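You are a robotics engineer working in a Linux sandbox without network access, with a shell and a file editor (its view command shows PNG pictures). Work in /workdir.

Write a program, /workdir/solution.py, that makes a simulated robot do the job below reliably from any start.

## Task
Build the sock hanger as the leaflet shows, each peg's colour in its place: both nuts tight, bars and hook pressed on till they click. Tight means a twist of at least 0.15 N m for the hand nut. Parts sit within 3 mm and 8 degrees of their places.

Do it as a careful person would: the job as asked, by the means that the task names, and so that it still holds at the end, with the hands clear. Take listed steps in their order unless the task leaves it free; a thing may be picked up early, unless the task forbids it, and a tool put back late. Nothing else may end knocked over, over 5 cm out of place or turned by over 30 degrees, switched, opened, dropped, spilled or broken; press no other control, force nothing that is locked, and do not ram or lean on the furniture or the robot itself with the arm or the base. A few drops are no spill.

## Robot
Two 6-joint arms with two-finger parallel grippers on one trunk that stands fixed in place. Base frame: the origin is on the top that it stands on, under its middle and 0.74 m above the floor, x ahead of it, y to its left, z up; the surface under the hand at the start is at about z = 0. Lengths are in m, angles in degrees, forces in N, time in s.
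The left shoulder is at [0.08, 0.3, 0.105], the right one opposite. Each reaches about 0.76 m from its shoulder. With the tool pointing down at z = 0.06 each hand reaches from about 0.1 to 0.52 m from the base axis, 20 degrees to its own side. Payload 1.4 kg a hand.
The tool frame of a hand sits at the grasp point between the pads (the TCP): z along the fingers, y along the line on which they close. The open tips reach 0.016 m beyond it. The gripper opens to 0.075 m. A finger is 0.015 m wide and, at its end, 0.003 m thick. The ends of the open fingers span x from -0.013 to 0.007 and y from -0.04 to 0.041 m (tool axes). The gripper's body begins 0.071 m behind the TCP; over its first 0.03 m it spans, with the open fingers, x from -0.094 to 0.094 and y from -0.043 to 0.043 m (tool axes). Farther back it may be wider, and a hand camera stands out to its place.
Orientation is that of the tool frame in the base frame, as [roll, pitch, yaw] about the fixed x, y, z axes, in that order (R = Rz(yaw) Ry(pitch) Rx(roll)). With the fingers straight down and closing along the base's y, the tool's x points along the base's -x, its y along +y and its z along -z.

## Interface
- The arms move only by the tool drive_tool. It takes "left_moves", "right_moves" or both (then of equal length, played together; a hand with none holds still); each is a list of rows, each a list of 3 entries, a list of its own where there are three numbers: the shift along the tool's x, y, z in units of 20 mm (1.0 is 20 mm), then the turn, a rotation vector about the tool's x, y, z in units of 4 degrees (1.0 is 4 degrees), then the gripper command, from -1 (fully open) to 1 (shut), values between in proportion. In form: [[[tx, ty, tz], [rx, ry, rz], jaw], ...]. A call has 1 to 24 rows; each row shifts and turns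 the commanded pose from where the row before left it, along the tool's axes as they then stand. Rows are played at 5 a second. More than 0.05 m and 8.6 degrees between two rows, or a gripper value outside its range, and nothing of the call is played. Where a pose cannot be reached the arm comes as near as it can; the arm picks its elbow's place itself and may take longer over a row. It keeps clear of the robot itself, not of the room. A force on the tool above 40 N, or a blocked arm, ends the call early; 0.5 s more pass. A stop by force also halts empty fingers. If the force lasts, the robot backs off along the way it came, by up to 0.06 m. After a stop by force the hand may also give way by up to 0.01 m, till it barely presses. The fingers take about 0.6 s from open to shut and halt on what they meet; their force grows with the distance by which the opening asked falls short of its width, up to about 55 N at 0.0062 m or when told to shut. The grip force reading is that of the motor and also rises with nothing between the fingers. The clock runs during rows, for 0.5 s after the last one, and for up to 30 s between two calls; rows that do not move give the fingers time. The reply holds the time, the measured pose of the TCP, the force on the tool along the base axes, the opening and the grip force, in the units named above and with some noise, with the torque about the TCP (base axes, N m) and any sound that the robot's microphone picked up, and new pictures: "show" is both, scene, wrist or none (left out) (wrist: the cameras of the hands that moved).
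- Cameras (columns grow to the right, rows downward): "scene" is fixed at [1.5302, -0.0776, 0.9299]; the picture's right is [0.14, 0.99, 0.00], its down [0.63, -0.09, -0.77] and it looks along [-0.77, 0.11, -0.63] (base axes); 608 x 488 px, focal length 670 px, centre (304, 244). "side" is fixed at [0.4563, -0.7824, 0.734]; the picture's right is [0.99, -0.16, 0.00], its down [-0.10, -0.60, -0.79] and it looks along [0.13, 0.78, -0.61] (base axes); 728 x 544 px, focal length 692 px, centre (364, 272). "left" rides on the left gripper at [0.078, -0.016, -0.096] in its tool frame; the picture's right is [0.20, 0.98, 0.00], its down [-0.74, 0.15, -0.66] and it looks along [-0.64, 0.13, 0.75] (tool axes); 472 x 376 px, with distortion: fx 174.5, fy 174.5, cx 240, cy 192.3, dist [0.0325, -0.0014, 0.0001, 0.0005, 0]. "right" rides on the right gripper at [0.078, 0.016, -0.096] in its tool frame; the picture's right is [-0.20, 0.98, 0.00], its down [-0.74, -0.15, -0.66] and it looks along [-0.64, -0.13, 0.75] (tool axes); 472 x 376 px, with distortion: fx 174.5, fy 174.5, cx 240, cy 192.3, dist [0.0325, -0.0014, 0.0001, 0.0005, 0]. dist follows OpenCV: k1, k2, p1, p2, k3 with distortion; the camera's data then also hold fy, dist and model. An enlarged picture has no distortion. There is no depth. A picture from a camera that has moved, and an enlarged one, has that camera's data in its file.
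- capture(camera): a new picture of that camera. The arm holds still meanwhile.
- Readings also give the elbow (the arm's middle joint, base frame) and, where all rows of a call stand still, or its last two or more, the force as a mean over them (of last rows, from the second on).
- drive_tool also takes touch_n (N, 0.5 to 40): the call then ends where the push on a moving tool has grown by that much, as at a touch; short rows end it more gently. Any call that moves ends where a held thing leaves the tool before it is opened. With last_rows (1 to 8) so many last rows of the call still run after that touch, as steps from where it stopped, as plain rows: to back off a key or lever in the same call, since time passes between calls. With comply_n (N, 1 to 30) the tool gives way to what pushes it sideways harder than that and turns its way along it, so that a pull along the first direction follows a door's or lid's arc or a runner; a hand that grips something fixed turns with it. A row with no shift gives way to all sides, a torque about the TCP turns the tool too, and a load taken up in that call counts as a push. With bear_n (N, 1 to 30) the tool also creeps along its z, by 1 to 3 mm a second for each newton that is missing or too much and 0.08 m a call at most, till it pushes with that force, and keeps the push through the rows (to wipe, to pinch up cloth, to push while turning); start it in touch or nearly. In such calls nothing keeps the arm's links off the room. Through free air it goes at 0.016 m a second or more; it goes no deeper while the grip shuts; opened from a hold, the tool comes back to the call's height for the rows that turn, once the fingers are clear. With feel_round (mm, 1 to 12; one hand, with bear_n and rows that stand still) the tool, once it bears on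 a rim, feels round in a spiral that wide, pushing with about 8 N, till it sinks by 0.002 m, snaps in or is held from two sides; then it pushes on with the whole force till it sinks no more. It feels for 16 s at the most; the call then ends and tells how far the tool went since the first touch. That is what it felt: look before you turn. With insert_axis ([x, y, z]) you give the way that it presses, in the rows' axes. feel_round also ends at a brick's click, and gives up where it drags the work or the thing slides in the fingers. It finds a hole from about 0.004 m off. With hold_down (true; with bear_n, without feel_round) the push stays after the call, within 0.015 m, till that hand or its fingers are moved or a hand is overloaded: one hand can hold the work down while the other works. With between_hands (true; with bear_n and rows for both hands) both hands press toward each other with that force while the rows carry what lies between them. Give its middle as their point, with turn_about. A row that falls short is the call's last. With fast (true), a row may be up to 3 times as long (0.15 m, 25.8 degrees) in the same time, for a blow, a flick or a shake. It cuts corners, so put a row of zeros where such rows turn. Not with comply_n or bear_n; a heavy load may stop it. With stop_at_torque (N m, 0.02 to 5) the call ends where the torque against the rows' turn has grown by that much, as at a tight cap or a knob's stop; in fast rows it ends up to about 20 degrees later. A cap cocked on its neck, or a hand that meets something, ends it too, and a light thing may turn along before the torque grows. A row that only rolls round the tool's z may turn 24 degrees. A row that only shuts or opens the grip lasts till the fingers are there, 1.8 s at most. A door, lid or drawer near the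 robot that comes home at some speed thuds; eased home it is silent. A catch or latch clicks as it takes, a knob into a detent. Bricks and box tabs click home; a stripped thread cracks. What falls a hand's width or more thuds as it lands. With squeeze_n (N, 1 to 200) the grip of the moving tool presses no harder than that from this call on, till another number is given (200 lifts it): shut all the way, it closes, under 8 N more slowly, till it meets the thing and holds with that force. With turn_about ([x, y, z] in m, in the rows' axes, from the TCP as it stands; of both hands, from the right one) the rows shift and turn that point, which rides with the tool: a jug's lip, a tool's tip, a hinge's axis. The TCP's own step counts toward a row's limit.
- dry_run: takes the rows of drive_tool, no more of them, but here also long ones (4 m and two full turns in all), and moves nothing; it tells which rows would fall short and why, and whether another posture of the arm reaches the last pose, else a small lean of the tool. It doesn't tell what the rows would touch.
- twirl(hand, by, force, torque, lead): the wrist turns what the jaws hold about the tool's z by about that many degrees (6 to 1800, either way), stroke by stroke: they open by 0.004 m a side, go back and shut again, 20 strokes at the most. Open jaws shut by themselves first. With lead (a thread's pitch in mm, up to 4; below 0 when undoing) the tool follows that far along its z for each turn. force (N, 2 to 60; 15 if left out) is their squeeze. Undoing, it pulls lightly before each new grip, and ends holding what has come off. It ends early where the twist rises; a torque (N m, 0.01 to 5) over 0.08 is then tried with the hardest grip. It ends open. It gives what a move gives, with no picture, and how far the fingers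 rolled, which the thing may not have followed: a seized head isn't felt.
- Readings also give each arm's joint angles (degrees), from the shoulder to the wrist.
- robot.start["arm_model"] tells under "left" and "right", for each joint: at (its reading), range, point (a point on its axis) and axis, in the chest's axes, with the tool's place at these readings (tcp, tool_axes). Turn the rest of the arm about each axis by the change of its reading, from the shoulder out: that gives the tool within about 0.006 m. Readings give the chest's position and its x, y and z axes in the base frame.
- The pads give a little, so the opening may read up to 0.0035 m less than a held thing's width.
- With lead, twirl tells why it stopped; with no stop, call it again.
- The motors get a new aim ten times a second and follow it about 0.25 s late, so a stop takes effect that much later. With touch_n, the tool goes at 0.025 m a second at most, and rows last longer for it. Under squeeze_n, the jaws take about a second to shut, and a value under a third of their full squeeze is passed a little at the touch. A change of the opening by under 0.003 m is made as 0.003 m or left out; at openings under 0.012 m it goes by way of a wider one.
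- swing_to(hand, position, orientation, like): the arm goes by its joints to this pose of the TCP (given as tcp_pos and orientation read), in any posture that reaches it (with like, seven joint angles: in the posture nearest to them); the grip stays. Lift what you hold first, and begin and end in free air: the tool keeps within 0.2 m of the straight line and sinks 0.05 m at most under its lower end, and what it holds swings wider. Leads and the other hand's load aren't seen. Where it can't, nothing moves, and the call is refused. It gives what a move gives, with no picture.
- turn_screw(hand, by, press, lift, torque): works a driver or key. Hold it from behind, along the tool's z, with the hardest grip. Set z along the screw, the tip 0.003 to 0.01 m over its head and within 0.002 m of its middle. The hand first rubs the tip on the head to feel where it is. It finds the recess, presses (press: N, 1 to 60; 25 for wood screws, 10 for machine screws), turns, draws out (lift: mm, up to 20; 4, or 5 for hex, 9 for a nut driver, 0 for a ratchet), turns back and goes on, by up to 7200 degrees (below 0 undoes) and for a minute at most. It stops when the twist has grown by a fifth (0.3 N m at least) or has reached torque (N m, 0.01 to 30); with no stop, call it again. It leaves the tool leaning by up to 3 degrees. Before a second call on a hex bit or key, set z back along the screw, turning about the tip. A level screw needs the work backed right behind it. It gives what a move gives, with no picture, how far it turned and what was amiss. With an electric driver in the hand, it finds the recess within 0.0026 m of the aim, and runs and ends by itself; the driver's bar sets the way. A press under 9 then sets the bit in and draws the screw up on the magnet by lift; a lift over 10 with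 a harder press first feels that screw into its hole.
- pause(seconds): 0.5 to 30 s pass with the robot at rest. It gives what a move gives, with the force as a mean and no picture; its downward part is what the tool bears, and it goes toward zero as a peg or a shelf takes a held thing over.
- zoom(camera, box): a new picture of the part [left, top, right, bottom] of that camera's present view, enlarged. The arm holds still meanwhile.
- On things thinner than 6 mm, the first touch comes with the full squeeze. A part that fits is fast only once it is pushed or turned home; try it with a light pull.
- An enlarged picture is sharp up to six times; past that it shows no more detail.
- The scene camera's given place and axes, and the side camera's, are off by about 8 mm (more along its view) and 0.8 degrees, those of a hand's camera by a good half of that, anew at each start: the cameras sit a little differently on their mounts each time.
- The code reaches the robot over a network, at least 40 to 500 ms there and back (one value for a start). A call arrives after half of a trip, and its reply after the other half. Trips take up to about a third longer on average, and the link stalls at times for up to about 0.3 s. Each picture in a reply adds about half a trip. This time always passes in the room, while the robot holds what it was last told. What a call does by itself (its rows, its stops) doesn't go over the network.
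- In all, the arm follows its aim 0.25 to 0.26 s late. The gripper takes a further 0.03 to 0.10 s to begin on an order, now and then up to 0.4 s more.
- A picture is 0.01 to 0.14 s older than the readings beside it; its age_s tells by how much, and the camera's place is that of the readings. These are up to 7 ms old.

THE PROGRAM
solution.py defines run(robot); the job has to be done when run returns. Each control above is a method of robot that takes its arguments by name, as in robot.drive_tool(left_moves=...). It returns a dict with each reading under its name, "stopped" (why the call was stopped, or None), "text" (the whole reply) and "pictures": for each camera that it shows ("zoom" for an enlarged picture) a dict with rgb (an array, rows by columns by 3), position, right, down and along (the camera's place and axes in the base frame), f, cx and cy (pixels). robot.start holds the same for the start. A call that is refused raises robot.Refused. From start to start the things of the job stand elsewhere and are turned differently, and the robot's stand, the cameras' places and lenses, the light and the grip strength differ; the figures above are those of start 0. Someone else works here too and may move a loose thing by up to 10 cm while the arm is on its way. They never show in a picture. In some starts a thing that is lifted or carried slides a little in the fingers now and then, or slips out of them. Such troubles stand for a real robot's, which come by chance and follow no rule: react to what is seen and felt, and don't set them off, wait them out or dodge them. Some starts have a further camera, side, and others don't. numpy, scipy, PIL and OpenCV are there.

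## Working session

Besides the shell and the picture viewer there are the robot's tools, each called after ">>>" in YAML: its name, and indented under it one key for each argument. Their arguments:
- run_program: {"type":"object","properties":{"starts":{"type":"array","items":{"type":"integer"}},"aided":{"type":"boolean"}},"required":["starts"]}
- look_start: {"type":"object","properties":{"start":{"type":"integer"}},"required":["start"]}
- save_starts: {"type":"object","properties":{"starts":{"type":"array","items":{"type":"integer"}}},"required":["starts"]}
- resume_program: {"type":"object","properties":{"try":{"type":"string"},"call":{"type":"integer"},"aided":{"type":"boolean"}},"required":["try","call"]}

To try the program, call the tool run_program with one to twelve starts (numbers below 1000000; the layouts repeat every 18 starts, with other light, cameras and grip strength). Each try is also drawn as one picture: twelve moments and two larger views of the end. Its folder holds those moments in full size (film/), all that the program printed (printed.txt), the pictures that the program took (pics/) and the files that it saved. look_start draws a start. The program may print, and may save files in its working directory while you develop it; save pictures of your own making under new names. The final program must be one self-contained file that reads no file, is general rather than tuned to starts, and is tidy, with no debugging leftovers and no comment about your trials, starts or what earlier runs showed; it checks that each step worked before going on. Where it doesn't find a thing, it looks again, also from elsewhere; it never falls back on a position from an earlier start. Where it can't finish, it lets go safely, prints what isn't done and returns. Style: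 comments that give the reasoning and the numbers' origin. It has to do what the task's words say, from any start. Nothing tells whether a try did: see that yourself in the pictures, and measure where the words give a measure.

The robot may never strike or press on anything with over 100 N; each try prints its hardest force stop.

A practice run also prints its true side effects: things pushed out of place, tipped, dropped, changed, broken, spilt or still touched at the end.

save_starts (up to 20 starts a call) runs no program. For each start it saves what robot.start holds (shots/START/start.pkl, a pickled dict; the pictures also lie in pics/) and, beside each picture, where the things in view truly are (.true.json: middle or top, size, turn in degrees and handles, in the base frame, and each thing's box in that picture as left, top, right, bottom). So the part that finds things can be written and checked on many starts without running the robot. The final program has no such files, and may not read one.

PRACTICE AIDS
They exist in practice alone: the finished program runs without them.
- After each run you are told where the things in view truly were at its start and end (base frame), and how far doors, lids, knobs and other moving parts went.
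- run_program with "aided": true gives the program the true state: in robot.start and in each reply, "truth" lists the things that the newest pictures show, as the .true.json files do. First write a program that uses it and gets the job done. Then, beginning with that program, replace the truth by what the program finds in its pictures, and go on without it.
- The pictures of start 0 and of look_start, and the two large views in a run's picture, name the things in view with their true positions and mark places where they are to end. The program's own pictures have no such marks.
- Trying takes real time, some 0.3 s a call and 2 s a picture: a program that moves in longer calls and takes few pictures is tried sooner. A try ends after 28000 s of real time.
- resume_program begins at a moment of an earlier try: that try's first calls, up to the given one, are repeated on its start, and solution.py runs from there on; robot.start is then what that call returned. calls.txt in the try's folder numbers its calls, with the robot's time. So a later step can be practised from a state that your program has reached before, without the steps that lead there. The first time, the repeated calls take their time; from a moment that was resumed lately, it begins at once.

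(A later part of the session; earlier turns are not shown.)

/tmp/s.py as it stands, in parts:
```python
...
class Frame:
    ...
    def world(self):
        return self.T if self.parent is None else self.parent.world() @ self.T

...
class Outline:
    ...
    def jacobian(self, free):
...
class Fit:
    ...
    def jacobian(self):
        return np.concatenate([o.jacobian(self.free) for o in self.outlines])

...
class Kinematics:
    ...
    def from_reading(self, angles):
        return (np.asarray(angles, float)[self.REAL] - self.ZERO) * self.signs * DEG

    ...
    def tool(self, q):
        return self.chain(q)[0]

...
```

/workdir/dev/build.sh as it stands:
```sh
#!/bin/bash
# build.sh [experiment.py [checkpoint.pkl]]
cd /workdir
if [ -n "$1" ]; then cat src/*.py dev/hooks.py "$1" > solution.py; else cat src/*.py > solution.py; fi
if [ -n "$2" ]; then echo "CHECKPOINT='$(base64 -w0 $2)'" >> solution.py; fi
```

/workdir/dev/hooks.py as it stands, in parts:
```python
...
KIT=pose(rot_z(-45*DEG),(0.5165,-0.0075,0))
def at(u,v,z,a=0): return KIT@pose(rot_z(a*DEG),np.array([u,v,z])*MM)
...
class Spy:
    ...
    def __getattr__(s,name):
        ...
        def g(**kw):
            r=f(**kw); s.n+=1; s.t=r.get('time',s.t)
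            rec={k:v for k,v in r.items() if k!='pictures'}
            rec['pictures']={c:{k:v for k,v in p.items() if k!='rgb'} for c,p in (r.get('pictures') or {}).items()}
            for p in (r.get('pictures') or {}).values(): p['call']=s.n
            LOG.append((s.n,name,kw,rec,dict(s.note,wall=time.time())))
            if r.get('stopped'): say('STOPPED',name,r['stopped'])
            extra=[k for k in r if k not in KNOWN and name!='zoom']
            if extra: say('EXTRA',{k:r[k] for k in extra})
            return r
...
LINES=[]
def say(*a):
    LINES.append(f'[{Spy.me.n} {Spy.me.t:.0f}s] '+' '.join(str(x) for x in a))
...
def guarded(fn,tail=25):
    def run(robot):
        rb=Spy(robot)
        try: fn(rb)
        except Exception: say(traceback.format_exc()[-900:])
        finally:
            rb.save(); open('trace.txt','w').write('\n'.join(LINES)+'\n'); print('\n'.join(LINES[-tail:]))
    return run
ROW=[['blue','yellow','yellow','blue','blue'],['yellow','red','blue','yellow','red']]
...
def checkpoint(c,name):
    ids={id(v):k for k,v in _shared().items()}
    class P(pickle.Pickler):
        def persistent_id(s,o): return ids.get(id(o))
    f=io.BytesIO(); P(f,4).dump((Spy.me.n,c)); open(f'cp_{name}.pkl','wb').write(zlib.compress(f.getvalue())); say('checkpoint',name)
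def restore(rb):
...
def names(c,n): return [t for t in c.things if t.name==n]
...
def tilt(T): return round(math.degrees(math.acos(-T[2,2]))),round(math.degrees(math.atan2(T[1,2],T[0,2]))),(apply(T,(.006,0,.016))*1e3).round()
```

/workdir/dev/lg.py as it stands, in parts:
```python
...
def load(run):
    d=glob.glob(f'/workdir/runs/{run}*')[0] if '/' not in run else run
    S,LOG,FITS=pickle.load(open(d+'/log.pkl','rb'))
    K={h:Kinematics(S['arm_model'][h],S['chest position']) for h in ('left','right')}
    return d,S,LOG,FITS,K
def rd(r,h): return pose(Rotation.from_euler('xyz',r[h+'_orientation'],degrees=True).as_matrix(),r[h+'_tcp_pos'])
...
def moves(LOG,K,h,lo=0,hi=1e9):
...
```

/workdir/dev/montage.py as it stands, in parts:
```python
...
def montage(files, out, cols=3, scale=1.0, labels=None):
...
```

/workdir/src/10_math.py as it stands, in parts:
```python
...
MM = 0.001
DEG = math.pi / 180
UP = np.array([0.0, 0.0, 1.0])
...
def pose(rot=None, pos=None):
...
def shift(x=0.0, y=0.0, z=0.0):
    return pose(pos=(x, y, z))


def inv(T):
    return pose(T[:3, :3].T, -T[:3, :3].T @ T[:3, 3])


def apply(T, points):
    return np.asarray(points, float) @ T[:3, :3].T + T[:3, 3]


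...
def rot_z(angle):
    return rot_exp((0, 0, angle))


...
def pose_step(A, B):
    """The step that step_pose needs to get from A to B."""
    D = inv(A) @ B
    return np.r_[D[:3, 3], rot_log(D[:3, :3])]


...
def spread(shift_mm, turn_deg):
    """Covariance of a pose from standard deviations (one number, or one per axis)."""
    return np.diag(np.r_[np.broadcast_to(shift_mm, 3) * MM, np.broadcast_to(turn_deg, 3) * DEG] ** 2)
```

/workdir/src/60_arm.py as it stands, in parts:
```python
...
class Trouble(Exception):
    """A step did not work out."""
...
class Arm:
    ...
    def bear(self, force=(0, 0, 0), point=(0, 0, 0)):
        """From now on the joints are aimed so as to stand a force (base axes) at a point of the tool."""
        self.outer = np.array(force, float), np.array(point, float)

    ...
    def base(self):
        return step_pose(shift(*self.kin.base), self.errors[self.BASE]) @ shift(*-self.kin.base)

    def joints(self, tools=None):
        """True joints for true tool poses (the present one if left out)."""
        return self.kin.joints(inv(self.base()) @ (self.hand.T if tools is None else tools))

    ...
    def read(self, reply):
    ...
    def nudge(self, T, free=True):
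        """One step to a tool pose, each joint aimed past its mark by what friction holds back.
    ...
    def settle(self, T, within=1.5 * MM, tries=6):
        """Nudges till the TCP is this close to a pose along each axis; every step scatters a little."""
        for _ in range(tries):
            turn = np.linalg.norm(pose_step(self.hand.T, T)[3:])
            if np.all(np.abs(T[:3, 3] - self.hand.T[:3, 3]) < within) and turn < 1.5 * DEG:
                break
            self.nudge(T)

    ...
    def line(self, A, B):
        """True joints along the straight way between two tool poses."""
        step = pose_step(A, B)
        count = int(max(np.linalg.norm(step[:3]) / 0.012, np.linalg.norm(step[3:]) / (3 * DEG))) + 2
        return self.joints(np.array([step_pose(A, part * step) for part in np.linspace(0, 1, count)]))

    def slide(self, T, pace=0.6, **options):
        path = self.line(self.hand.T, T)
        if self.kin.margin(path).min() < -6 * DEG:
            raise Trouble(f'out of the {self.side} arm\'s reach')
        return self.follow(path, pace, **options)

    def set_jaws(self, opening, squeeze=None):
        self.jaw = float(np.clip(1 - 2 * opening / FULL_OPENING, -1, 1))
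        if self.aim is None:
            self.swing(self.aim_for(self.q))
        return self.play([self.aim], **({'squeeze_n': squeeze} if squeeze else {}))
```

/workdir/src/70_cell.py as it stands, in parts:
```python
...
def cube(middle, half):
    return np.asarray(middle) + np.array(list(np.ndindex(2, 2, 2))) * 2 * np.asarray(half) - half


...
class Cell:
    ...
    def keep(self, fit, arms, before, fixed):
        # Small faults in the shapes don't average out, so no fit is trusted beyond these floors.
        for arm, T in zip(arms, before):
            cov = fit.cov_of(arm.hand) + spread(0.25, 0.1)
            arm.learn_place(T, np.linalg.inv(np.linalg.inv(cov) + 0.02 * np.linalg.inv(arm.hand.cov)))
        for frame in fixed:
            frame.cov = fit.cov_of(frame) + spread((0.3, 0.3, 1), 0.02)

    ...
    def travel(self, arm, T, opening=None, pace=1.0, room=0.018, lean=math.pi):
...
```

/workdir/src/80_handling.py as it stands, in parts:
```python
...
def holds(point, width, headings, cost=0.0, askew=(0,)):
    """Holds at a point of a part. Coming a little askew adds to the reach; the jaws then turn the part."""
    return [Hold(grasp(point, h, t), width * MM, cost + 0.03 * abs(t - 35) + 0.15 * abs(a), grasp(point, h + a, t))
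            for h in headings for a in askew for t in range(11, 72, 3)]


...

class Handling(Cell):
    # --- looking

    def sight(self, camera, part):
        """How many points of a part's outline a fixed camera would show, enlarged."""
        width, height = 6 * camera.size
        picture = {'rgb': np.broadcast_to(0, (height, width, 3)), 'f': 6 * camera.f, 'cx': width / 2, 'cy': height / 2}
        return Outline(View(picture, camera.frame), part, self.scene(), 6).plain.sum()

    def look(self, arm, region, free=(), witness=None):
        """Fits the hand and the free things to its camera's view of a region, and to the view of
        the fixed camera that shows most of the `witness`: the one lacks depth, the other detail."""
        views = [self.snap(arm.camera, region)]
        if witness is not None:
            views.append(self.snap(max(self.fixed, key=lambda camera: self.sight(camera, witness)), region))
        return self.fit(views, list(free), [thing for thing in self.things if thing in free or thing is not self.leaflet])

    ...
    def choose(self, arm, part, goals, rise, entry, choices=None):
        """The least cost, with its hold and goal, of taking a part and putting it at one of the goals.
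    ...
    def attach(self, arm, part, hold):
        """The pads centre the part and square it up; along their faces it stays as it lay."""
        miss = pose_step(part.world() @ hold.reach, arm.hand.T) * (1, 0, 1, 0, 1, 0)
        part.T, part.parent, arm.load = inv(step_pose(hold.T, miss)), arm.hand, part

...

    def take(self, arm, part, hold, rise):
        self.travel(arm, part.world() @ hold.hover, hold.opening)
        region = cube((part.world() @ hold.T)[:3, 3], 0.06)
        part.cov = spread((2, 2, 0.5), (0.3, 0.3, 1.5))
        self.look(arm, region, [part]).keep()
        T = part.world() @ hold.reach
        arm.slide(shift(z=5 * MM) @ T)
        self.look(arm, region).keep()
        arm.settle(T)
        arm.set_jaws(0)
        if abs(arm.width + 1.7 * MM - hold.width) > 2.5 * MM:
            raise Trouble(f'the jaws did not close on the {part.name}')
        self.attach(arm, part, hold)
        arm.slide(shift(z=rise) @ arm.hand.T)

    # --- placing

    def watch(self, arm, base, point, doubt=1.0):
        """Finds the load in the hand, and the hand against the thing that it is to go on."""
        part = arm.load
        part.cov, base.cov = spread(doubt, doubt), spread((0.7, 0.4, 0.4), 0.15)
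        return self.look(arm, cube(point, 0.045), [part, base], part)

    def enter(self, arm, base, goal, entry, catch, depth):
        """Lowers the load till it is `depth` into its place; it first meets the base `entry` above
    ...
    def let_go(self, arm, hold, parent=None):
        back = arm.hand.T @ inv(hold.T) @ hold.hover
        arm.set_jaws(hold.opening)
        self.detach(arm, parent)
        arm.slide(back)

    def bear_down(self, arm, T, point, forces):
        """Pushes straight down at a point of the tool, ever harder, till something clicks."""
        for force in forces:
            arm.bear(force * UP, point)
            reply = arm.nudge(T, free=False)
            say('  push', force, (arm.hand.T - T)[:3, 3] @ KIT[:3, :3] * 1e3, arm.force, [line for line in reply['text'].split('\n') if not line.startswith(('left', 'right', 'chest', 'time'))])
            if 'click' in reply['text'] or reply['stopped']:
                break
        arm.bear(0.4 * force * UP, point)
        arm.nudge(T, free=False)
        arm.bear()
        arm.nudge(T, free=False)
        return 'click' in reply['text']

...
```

>>> resume_program:
  try: "016_start2"
  call: 50

```text
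start 2: the program ran to its end; ended at 107 s after 36 calls; force stops 1, the hardest at 40 N; side effects: none; picture: runs/018_start2/film.png
truly, at the start (base frame, m): hanging peg middle [0.387, 0.187, 0.055], turned 135.0 degrees; hanging peg middle [0.29, 0.089, 0.055], turned 135.0 degrees; hanging peg middle [0.324, 0.185, 0.055], turned 135.0 degrees; hanging peg middle [0.42, 0.219, 0.055], turned 135.0 degrees; hanging peg middle [0.322, 0.122, 0.055], turned 135.0 degrees; hanging peg middle [0.356, 0.218, 0.055], turned 135.0 degrees; hanging peg middle [0.259, 0.12, 0.055], turned 135.0 degrees; hanging peg middle [0.355, 0.154, 0.055], turned 135.0 degrees; hanging peg middle [0.389, 0.25, 0.055], turned 135.0 degrees; hanging peg middle [0.291, 0.153, 0.055], turned 135.0 degrees; hanger post middle [0.318, 0.269, 0.038], turned -135.0 degrees; cross bar middle [0.761, -0.252, 0.027], turned 135.0 degrees; cross bar middle [0.732, -0.223, 0.027], turned 135.0 degrees; cross bar middle [0.703, -0.194, 0.027], turned 135.0 degrees; cross bar middle [0.674, -0.165, 0.027], turned 135.0 degrees; hand nut middle [0.608, 0.042, 0.019], turned 135.0 degrees
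truly, at the end (base frame, m): hanging peg middle [0.387, 0.187, 0.055], turned 135.0 degrees; hanging peg middle [0.29, 0.09, 0.055], turned 135.0 degrees; hanging peg middle [0.324, 0.186, 0.055], turned 135.0 degrees; hanging peg middle [0.42, 0.219, 0.055], turned 135.0 degrees; hanging peg middle [0.323, 0.122, 0.055], turned 135.0 degrees; hanging peg middle [0.357, 0.217, 0.055], turned 135.0 degrees; hanging peg middle [0.259, 0.121, 0.055], turned 135.0 degrees; hanging peg middle [0.355, 0.154, 0.055], turned 135.0 degrees; hanging peg middle [0.389, 0.25, 0.055], turned 135.0 degrees; hanging peg middle [0.292, 0.153, 0.055], turned 135.0 degrees; hanger post middle [0.318, 0.268, 0.038], turned -135.0 degrees; cross bar middle [0.761, -0.251, 0.027], turned 135.0 degrees; cross bar middle [0.732, -0.222, 0.027], turned 135.0 degrees; cross bar middle [0.703, -0.193, 0.027], turned 135.0 degrees; cross bar middle [0.436, 0.146, 0.037], turned 163.0 degrees; hand nut middle [0.608, 0.042, 0.019], turned 135.0 degrees
[50 73s] hold 2.4 (53, 90, array([  0., -24.,   2.]))
[52 75s] fit 0 0.87/243 right:1.3,0.3 bar:0.4,0.1(0.91/22) cpu0.1
[54 77s] fit 1 0.81/323 right:3.1,0.5 cpu0.1
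[61 84s] took 0.011
[64 88s] fit 2 0.92/1390 right:2.3,0.6 cam:0.7,0.0 bar:2.2,1.9(0.90/207) spine:0.1,0.2(0.92/235) cpu0.3
[67 90s] fit 3 0.91/1359 right:1.1,0.1 cam:0.5,0.0 bar:0.0,0.4(0.92/204) spine:0.4,0.1(0.90/235) cpu0.2
[67 90s]   over [1.28 0.28 5.51] aside [0. 0.]
[68 91s]   peck [-0.03  0.59 -8.57] [1.  0.8 2.1]
[68 91s] in hand [ 1.23 -1.2   2.96  0.24 -2.31 -0.32]
[72 94s] fit 4 0.93/1440 right:0.9,0.1 cam:0.6,0.0 bar:0.9,3.2(0.98/168) spine:0.4,0.2(0.94/232) cpu0.2
[72 94s] bar [-0.05  0.11  0.99 -0.21 -1.12 -2.78] spine [ 0.55  0.09  0.24  0.23  0.04 -0.16]
[72 94s] checkpoint loose-135
[74 96s] fit 5 0.82/443 right:0.7,0.2 cpu0.1
[76 98s]   push 5 [ 0.2  -9.74 -9.53] [1.4 1.7 4.7] []
[77 99s]   push 10 [ -0.83 -11.88 -11.06] [-2.3 -0.5 10.4] []
[78 100s]   push 15 [ -1.3 -13.2 -10.8] [-0.3  3.8 15. ] []
[79 101s]   push 20 [  5.15 -45.7  -63.12] [-2.1 -1.9 11.8] []
[80 102s]   push 25 [  5.9  -49.54 -63.31] [ 2.3  1.8 14.4] []
[81 103s] STOPPED swing_to stopped (right hand): the force on the tool passed its limit at 40 N (the readings are from after the stop); the commanded pose is now the measured one
[81 103s] EXTRA {'stops so far': '1, the hardest at 40 N', 'stopped (right hand)': 'the force on the tool passed its limit at 40 N (the readings are from after the stop); the commanded pose is now the measured one'}
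[81 103s]   push 30 [ 12.27 -71.34 -84.03] [-0.5 -1.1 -0.4] ['stops so far: 1, the hardest at 40 N', 'stopped (right hand): the force on the tool passed its limit at 40 N (the readings are from after the stop); the commanded pose is now the measured one']
[82 104s] EXTRA {'stops so far': '1, the hardest at 40 N'}
[83 105s] EXTRA {'stops so far': '1, the hardest at 40 N'}
[84 106s] EXTRA {'stops so far': '1, the hardest at 40 N'}
[86 106s] fit 6 0.65/1500 right:2.2,0.3 cam:1.5,0.0 bar:4.8,2.1(0.19/204) spine:1.9,0.4(0.20/235) cpu0.3
[86 106s] bar [ 0.   -0.5   5.8   0.66 -0.62 -4.61] spine [ 0.45  0.78  2.02  0.24  0.33 -0.37]
[86 106s] checkpoint bars
```

```bash
cd /workdir && ls runs/018_start2/film; python3 - <<'E'
exec(open('/workdir/dev/lg.py').read())
d,S,LOG,FITS,K=load('018')
moves(LOG,K,'right',53,80)
fs=sorted(glob.glob(d+'/film/*.png'))[6:]
montage([cv2.resize(cv2.imread(f)[100:290,200:440],None,fx=2,fy=2,interpolation=cv2.INTER_CUBIC) for f in fs],'view/a.png',3,1,[f.split('/')[-1] for f in fs])
E
```

```text
00_65s.png
01_73s.png
02_73s.png
03_78s.png
04_84s.png
05_84s.png
06_90s.png
07_90s.png
08_96s.png
09_102s.png
10_102s.png
11_107s.png
53 drive q[  3.37  48.31  66.98  20.21 -33.78 -27.58] kit[221.61 -36.06  43.4 ] [-1.0, 0.0, 0.4]
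55 swing q[  3.62  49.56  66.47  19.92 -33.85 -27.85] kit[220.55 -33.3   34.9 ] aim-prev[ 0.37  1.87 -1.04 -1.24 -0.65 -0.54] aim-q[ 0.12  0.62 -0.53 -0.96 -0.58 -0.27] [-7.4, -0.5, -0.9]
56 swing q[  3.16  49.32  67.09  18.93 -34.17 -27.57] kit[224.08 -35.    35.8 ] aim-prev[-0.85 -0.92  0.5  -1.05 -0.64  0.66] aim-q[-0.39 -0.68 -0.12 -0.06 -0.32  0.38] [4.3, 0.5, 0.0]
57 swing q[  2.95  49.37  66.94  19.25 -34.09 -27.7 ] kit[225.92 -36.7   35.5 ] aim-prev[-0.44 -0.82 -1.12  0.93  0.36 -0.53] aim-q[-0.23 -0.87 -0.96  0.6   0.27 -0.4 ] [0.8, 1.2, -0.8]
58 swing q[  3.    49.4   66.64  19.25 -34.09 -27.7 ] kit[226.27 -35.5   37.1 ] aim-prev[ 0.01 -0.98 -0.99  0.15  0.37 -0.42] aim-q[-0.04 -1.01 -0.69  0.15  0.37 -0.41] [-5.1, 0.1, -1.7]
59 swing q[  3.3   49.33  66.67  19.18 -34.12 -27.7 ] kit[223.73 -33.52  37.8 ] aim-prev[ 0.68 -1.1  -0.22  0.14  0.44 -0.42] aim-q[ 0.38 -1.03 -0.24  0.22  0.46 -0.43] [2.8, 0.1, -0.1]
60 drive q[  3.49  49.29  66.66  19.4  -33.94 -28.09] kit[222.39 -33.02  37.6 ] [2.9, 0.8, 0.0]
61 drive q[  3.43  48.81  64.77  22.62 -34.03 -28.1 ] kit[221.25 -35.    47.7 ] [-0.8, -0.9, -1.9]
62 drive q[ 47.16  13.59 101.99  12.08  -0.06   1.81] kit[-136.05  -37.76  128.3 ] [-0.7, -0.3, 1.0]
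65 swing q[ 45.78  14.66 103.04   9.38  -2.13   3.02] kit[-131.24  -33.09  119.8 ] aim-prev[-1.65  1.74  1.46 -3.66 -2.45  1.82] aim-q[-0.28  0.66  0.42 -0.96 -0.38  0.6 ] [0.4, -0.3, 2.0]
68 swing q[ 45.56  15.6  105.3    6.13  -2.9    3.19] kit[-131.73  -32.6   105.4 ] aim-prev[-0.37  1.44  3.08 -4.59 -0.83  0.82] aim-q[-0.15  0.51  0.82 -1.33 -0.06  0.65] [1.0, 0.8, 2.1]
69 drive q[ 45.58  15.56 105.78   5.35  -2.86   3.42] kit[-131.88  -32.31  104.5 ] [-0.1, 0.3, 1.7]
70 drive q[ 45.16  12.92 101.84  11.55  -2.99   3.2 ] kit[-128.48  -35.71  136.7 ] [-1.2, -0.6, -2.3]
73 drive q[46.53 24.35 80.72 29.16 -0.77  1.98] kit[-133.71   -7.42  140.6 ] [-3.5, -2.9, -1.3]
75 swing q[46.69 24.96 82.15 27.52 -0.53  2.24] kit[-134.63   -6.65  129.5 ] aim-prev[ 0.4   1.14  2.38 -2.7   0.73  0.59] aim-q[ 0.24  0.54  0.95 -1.06  0.5   0.32] [-0.9, -1.6, 1.5]
76 swing q[46.6  25.06 84.84 28.06 -0.3   2.  ] kit[-132.58  -19.02  109.3 ] aim-prev[ 0.01  0.6   3.94  1.86  0.59 -0.71] aim-q[ 0.1   0.5   1.25  1.32  0.36 -0.47] [1.4, 1.7, 4.7]
77 swing q[46.32 25.19 85.02 28.84 -0.78  1.98] kit[-131.45  -22.56  105.3 ] aim-prev[-0.54  2.4   1.94  5.55 -0.47 -0.12] aim-q[-0.27  2.27  1.76  4.77  0.02 -0.1 ] [-2.3, -0.5, 10.4]
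78 swing q[46.58 25.   85.52 29.01 -1.39  1.89] kit[-135.34  -25.46  103.3 ] aim-prev[-0.27  4.14  3.89  8.88  0.99 -0.15] aim-q[-0.52  4.34  3.38  8.71  1.6  -0.05] [-0.3, 3.8, 15.0]
79 swing q[46.82 28.85 87.36 35.02  1.12  2.04] kit[-129.26  -58.97   50.1 ] aim-prev[ 0.36  8.05  4.51 12.72  1.68  0.41] aim-q[ 0.12  4.2   2.67  6.71 -0.83  0.26] [-2.1, -1.9, 11.8]
80 swing q[46.53 28.72 87.61 35.99  1.46  1.26] kit[-125.09  -63.99   48.4 ] aim-prev[-0.76  4.22  4.28 10.62 -1.63 -0.24] aim-q[-0.46  4.34  4.03  9.64 -1.98  0.54] [2.3, 1.8, 14.4]
```

View /workdir/view/a.png

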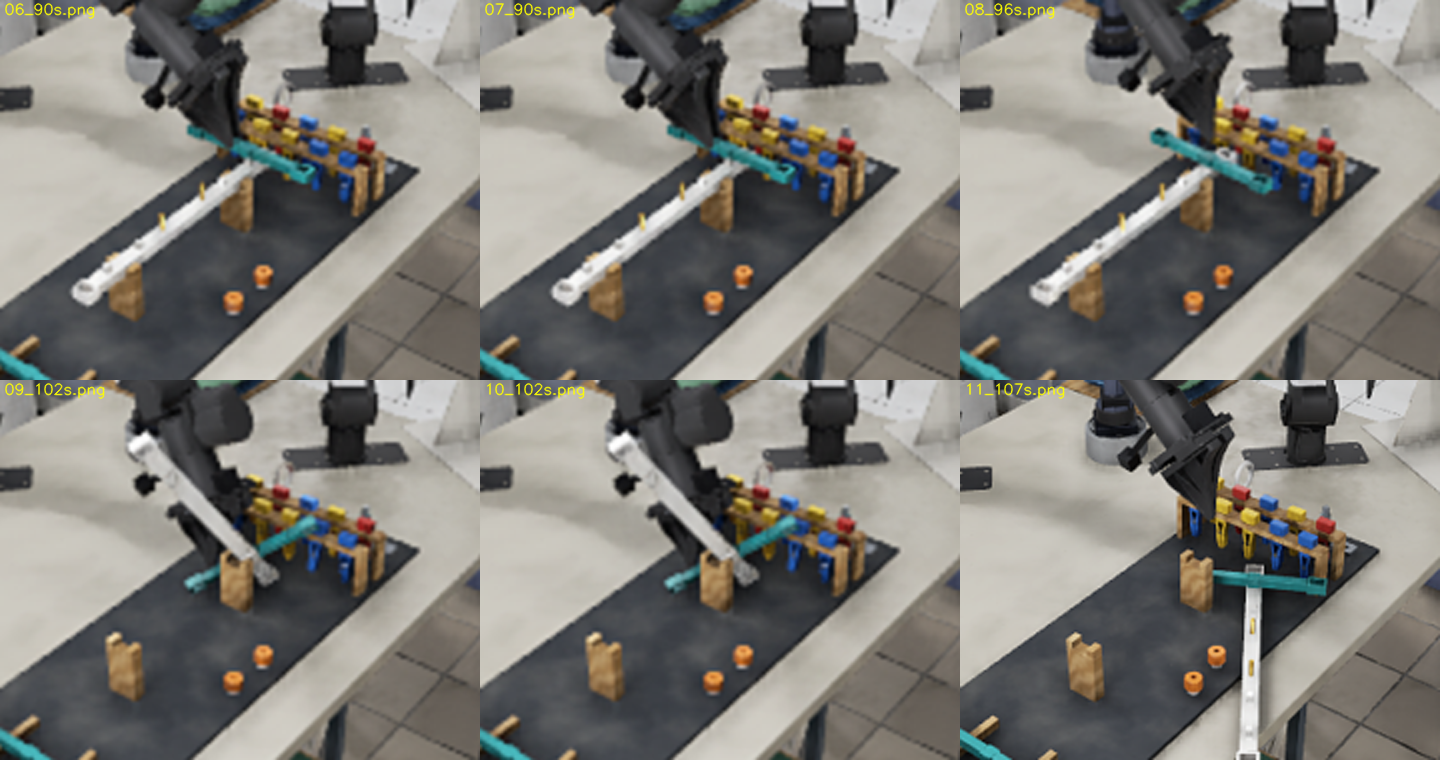

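```bash
cd /workdir
cat > /tmp/c.py <<'E'
exec(open('/workdir/dev/lg.py').read())
d,S,LOG,FITS,K=load('017')
for h in ('right','left'):
    rows=[];prev=None
    for n,name,kw,r,note in LOG:
        if name=='zoom': continue
        q=K[h].joints(rd(r,h))
        if name=='swing_to' and kw['hand']==h and note.get('phase')=='rand': rows.append((q,q-prev,K[h].from_reading(kw['like'])-q))
        prev=q
    q,dq,lag=map(np.array,zip(*rows)); way=np.sign(dq); mv=np.abs(dq)>.12*DEG
    res=np.zeros_like(q); B=[]
    for j in range(6):
        A=np.c_[np.ones(len(q)),way[:,j]]; x=np.linalg.lstsq(A[mv[:,j]],lag[mv[:,j],j],rcond=None)[0]; B.append(x/DEG); res[:,j]=lag[:,j]-A@x
    print(h,'bias,band',np.array(B).T,'sd',np.array([res[mv[:,j],j].std() for j in range(6)])/DEG)
    ok=mv.all(1); J=K[h].jacobian(q.mean(0)); R=K[h].tool(q.mean(0))[:3,:3]; X=res[ok]@J.T
    Rp=rot_z(q.mean(0)[0]); print(ok.sum(),'plane axes pos',(X[:,:3]@Rp).std(0)*1e3,'rot',(X[:,3:]@Rp).std(0)/DEG); print(np.corrcoef(res[ok].T))
E
python3 /tmp/c.py
```

```text
right bias,band [[ 0.03 -0.14 -0.14 -0.07  0.06  0.01]
 [ 0.21  0.92  0.51  0.68  0.35  0.46]] sd [0.08 0.44 0.46 0.39 0.15 0.14]
17 plane axes pos [0.84 0.85 1.96] rot [0.12 0.3  0.19]
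[[ 1.   -0.53  0.17 -0.22 -0.14 -0.09]
 [-0.53  1.   -0.66  0.6   0.14  0.18]
 [ 0.17 -0.66  1.   -0.82  0.01  0.03]
 [-0.22  0.6  -0.82  1.   -0.14 -0.24]
 [-0.14  0.14  0.01 -0.14  1.    0.34]
 [-0.09  0.18  0.03 -0.24  0.34  1.  ]]
left bias,band [[-0.03 -0.13 -0.09  0.04 -0.01  0.04]
 [ 0.19  0.94  0.63  0.62  0.32  0.26]] sd [0.1  0.17 0.2  0.27 0.22 0.15]
13 plane axes pos [0.48 0.67 1.2 ] rot [0.15 0.22 0.22]
[[ 1.   -0.06 -0.08 -0.21  0.42  0.18]
 [-0.06  1.   -0.48  0.39 -0.02 -0.19]
 [-0.08 -0.48  1.   -0.82 -0.   -0.  ]
 [-0.21  0.39 -0.82  1.   -0.08  0.11]
 [ 0.42 -0.02 -0.   -0.08  1.    0.57]
 [ 0.18 -0.19 -0.    0.11  0.57  1.  ]]
```

```bash
cd /workdir && python3 - <<'E'
p='src/80_handling.py'; s=open(p).read()
i=s.index("    def take("); j=s.index("    # --- placing")
s=s[:i]+'''    def grip(self, arm, part, hold):
        self.travel(arm, part.world() @ hold.hover, hold.opening)
        region = cube((part.world() @ hold.T)[:3, 3], 0.06)
        loose = part if part.parent is None else self.spine
        loose.cov = spread((2, 2, 0.5), (0.3, 0.3, 1.5)) if loose is part else SPINE_DOUBT
        self.look(arm, region, [loose]).keep()
        T = part.world() @ hold.reach
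        arm.slide(shift(z=5 * MM) @ T)
        self.look(arm, region).keep()
        arm.settle(T)
        say('  grip', (arm.hand.T - T)[:3, 3] @ KIT[:3, :3] * 1e3)
        arm.set_jaws(0)
        if abs(arm.width + 1.7 * MM - hold.width) > 2.5 * MM:
            raise Trouble(f'the jaws did not close on the {part.name}')

    def take(self, arm, part, hold, rise):
        self.grip(arm, part, hold)
        self.attach(arm, part, hold)
        arm.slide(shift(z=rise) @ arm.hand.T)

'''+s[j:]
s=s.replace("""        part.cov, base.cov = spread(doubt, doubt), spread((0.7, 0.4, 0.4), 0.15)
""","""        part.cov, base.cov = spread(doubt, doubt), SPINE_DOUBT
""")
s=s.replace("class Handling(Cell):","""HUB_HOLDS = holds(np.array([0, 0, 5]), 17, (-90, 90))
SPINE_DOUBT = spread((1, 0.4, 0.4), (0.4, 0.15, 0.15))


class Handling(Cell):""")
i=s.index("    def bear_down(")
s=s[:i]+'''    def bear_down(self, arm, point, most=33):
        """Pushes what the jaws hold straight down at a point, ever harder, till it clicks.
        The foam tray gives about 1.2 mm a newton, and 11 mm at the most."""
        T = arm.hand.T

        def push(force):
            arm.bear(force * UP, apply(inv(T), point))
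            reply = arm.nudge(shift(z=-np.clip(1.2 * (force - 2), 0, 11) * MM) @ T, free=False)
            say('  push', force, (arm.hand.T - T)[:3, 3] @ KIT[:3, :3] * 1e3, arm.force, [line for line in reply['text'].split('\\n') if not line.startswith(('left', 'right', 'chest', 'time'))])
            return reply

        for force in range(5, most + 1, 4):
            reply = push(force)
            if 'click' in reply['text'] or reply['stopped']:
                break
        for force in (9, 3, 0):
            push(force)
        return 'click' in reply['text']

    def drag_spine(self, arm, x):
        """Slides the spine, by something on it that the jaws hold, to this place along its cradle."""
        along, hand = self.tray.world()[:3, 0], inv(self.spine.world()) @ arm.hand.T
        for attempt in range(5):
            way = x - (inv(self.tray.world()) @ self.spine.world())[0, 3]
            say('  drag', way * 1e3, arm.force, pose_step(at(0, 0, 88), self.spine.T) * MMD)
            if abs(way) < (3 if x else 1) * MM:
                return
            before, T = arm.hand.T, shift(*way * along) @ self.spine.world() @ hand
            arm.slide(T, 0.25, free=False) if abs(way) > 8 * MM else arm.nudge(T, free=False)
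            self.spine.T = shift(*along * (along @ (arm.hand.T - before)[:3, 3])) @ self.spine.T
            self.spine.cov = spread((2, 0.4, 0.6), (0.5, 0.3, 0.15))
            self.look(arm, cube(arm.hand.T[:3, 3], 0.08), [self.spine], self.spine).keep()
'''
open(p,'w').write(s)
E
cat > dev/e13.py <<'E'
def main(rb):
    c=restore(rb); L,R=c.arms; sp=c.spine
    for bar,u in zip(names(c,'bar'),(-.08,.08,-.135,.135)):
        G=[shift(u)@pose(rot_z(a)) for a in (0,math.pi)]; W=[sp.world()@g for g in G]
        cost,hold,goal=c.choose(R,bar,W,.015,.03); goal=G[[w is goal for w in W].index(True)]; say('hold',round(cost,1),tilt(hold.reach))
        c.take(R,bar,hold,.015); say('took',R.width)
        c.enter(R,sp,goal,.01,.95*MM,.009); say('in hand',pose_step(inv(hold.T),bar.T)*MMD)
        c.let_go(R,hold,sp)
        def see():
            bar.cov=spread((1,1,3),1.5); sp.cov=SPINE_DOUBT; c.look(R,cube(bar.world()[:3,3],.07),[bar,sp],bar).keep(); say('bar',pose_step(goal,bar.T)*MMD,'spine',pose_step(at(0,0,88),sp.T)*MMD)
        see(); checkpoint(c,'loose%d'%(u*1e3))
        if pose_step(goal,bar.T)[2]>.004: return
        cost,hold,_=c.choose(R,bar,[bar.world()],0,0,HUB_HOLDS); say('hold',round(cost,1),tilt(hold.reach))
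        c.grip(R,bar,hold); aside=np.clip(u,-.105,.105)-u
        if aside: c.drag_spine(R,aside)
        ok=c.bear_down(R,bar.world()[:3,3])
        if aside: c.drag_spine(R,0)
        R.set_jaws(hold.opening); R.slide(bar.world()@hold.hover); see()
        if not ok: break
    checkpoint(c,'bars')
run=guarded(main,0)
E
python3 - <<'E'
p='/workdir/dev/hooks.py'; s=open(p).read()
s=s.replace("print('\\n'.join(LINES[-tail:]))","print('\\n'.join(LINES[-tail:] if tail else [l for l in LINES if '] fit ' not in l][-70:]))")
s=s.replace("if extra: say('EXTRA',{k:r[k] for k in extra})","extra=[k for k in extra if not k.startswith('stop')]\n            if extra: say('EXTRA',{k:r[k] for k in extra})")
open(p,'w').write(s)
E
dev/build.sh dev/e13.py runs/016_start2/cp_r0.pkl && python3 dev/mock.py 2 | tail -3; grep hold /tmp/trace.txt
```

```text
Trouble: the jaws did not close on the bar

mock ok: calls 24 pictures 10 time 22 cpu 1.0
[50 0s] hold 2.4 (53, 90, array([  0., -24.,   2.]))
[68 16s] hold 1.7 (44, 90, array([-0., -0.,  5.]))
    c.grip(R,bar,hold); aside=np.clip(u,-.105,.105)-u
```

>>> resume_program:
  try: "016_start2"
  call: 50

```text
start 2: the program ran to its end; ended at 109 s after 43 calls; force stops 0; side effects: pa bar4 is still touched; picture: runs/019_start2/film.png
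truly, at the start (base frame, m): hanging peg middle [0.387, 0.187, 0.055], turned 135.0 degrees; hanging peg middle [0.29, 0.089, 0.055], turned 135.0 degrees; hanging peg middle [0.324, 0.185, 0.055], turned 135.0 degrees; hanging peg middle [0.42, 0.219, 0.055], turned 135.0 degrees; hanging peg middle [0.322, 0.122, 0.055], turned 135.0 degrees; hanging peg middle [0.356, 0.218, 0.055], turned 135.0 degrees; hanging peg middle [0.259, 0.12, 0.055], turned 135.0 degrees; hanging peg middle [0.355, 0.154, 0.055], turned 135.0 degrees; hanging peg middle [0.389, 0.25, 0.055], turned 135.0 degrees; hanging peg middle [0.291, 0.153, 0.055], turned 135.0 degrees; hanger post middle [0.318, 0.269, 0.038], turned -135.0 degrees; cross bar middle [0.761, -0.252, 0.027], turned 135.0 degrees; cross bar middle [0.732, -0.223, 0.027], turned 135.0 degrees; cross bar middle [0.703, -0.194, 0.027], turned 135.0 degrees; cross bar middle [0.674, -0.165, 0.027], turned 135.0 degrees; hand nut middle [0.608, 0.042, 0.019], turned 135.0 degrees
truly, at the end (base frame, m): hanging peg middle [0.388, 0.187, 0.052], turned 135.0 degrees; hanging peg middle [0.29, 0.089, 0.052], turned 135.0 degrees; hanging peg middle [0.324, 0.185, 0.052], turned 135.0 degrees; hanging peg middle [0.42, 0.219, 0.052], turned 135.0 degrees; hanging peg middle [0.322, 0.122, 0.052], turned 135.0 degrees; hanging peg middle [0.356, 0.218, 0.052], turned 135.0 degrees; hanging peg middle [0.259, 0.12, 0.052], turned 135.0 degrees; hanging peg middle [0.355, 0.154, 0.052], turned 135.0 degrees; hanging peg middle [0.389, 0.25, 0.052], turned 135.0 degrees; hanging peg middle [0.291, 0.153, 0.052], turned 135.0 degrees; hanger post middle [0.318, 0.269, 0.037], turned -135.0 degrees; cross bar middle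 [0.761, -0.252, 0.026], turned 135.0 degrees; cross bar middle [0.732, -0.223, 0.026], turned 135.0 degrees; cross bar middle [0.703, -0.194, 0.026], turned 135.0 degrees; cross bar middle [0.461, 0.05, 0.102], turned 135.0 degrees; hand nut middle [0.608, 0.042, 0.019], turned 135.0 degrees
[50 73s] hold 2.4 (53, 90, array([  0., -24.,   2.]))
[58 81s]   grip [ 0.51 -0.69 -1.05]
[60 83s] took 0.011
[66 88s]   over [ 1.82 -0.23  3.24] aside [0. 0.]
[67 90s]   peck [ 0.63  4.06 -0.65] [-0.4 -0.2  3. ]
[68 91s]   over [-0.01 -1.44  0.74] aside [-0.01  0.07]
[69 92s]   peck [-0.2   1.51 -0.92] [-3.3 -3.9  7.2]
[72 93s]   over [ 1.85 -0.79  4.85] aside [ 0.04 -0.17]
[73 94s]   peck [ 0.93  2.02 -1.75] [-0.4 -0.7  2.5]
[74 95s]   over [ 0.6  -0.83  5.06] aside [ 0.04 -0.17]
[75 96s]   peck [ 1.43  1.88 -1.23] [1.8 1.2 2.3]
[78 97s]   over [ 0.63 -0.98  4.72] aside [ 0.04 -0.17]
[79 99s]   peck [-1.58  2.65 -0.99] [-0.5 -0.7  2.1]
[80 100s]   over [-0.81 -0.66  4.42] aside [ 0.04 -0.17]
[81 101s]   peck [ 2.24  2.25 -1.21] [0.7 0.5 2. ]
[84 102s]   over [ 0.56 -1.02  3.72] aside [ 0.04 -0.17]
[85 103s]   peck [-0.02  2.49 -0.77] [-0.5 -0.7  1.2]
[86 104s]   over [-0.6  -0.82  6.05] aside [ 0.04 -0.17]
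[87 105s]   peck [ 2.55  2.94 -0.12] [0.2 0.7 2. ]
[90 106s]   over [-0.31 -1.05  5.05] aside [ 0.04 -0.17]
[91 107s]   peck [ 0.25  2.19 -2.04] [-2.4 -0.8  3. ]
[92 108s]   over [ 0.28 -0.84  3.83] aside [ 0.04 -0.17]
[93 109s]   peck [ 0.96  1.21 -2.61] [-1.8 -1.7  2.3]
[93 109s] Traceback (most recent call last):
  File "solution.py", line 1441, in run
    try: fn(rb)
         ~~^^^^
  File "solution.py", line 1513, in main
    c.enter(R,sp,goal,.01,.95*MM,.009); say('in hand',pose_step(inv(hold.T),bar.T)*MMD)
    ~~~~~~~^^^^^^^^^^^^^^^^^^^^^^^^^^^
  File "solution.py", line 1351, in enter
    raise Trouble(f'the {arm.load.name} did not go in')
<run_path>.Trouble: the bar did not go in
```

```bash
cd /workdir; wc -l src/* dev/*.py; ls runs
```

```text
    90 src/10_math.py
   133 src/20_shape.py
   290 src/30_vision.py
    91 src/40_kinematics.py
   130 src/50_things.py
   270 src/60_arm.py
   160 src/70_cell.py
   226 src/80_handling.py
    30 dev/an17.py
    11 dev/an5.py
    79 dev/ba.py
    12 dev/ba0.py
    14 dev/ba2.py
    36 dev/e10.py
    36 dev/e11.py
    10 dev/e12.py
    21 dev/e13.py
    23 dev/e2.py
    42 dev/e3.py
     8 dev/e4.py
    35 dev/e5.py
    16 dev/e6.py
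    21 dev/e7.py
    50 dev/e8.py
    18 dev/e9.py
    24 dev/env.py
    47 dev/explib.py
    38 dev/feas.py
    24 dev/fing0.py
    49 dev/fing1.py
    34 dev/gba.py
   116 dev/hooks.py
    12 dev/jlog.py
    43 dev/kin0.py
    30 dev/leaf.py
    25 dev/leaf2.py
    36 dev/lg.py
    54 dev/mock.py
    68 dev/model.py
    15 dev/montage.py
    30 dev/sim.py
    24 dev/t1.py
    30 dev/t2.py
    11 dev/tri.py
    51 dev/xlib.py
  2613 total
001_start0
004_start2
005_start2
006_start14
006_start2
006_start5
007_start2
007_start5
008_start2
008_start5
009_start2
010_start2
011_start2
012_start2
013_start2
014_start2
015_start2
016_start2
017_start2
018_start2
019_start2
```

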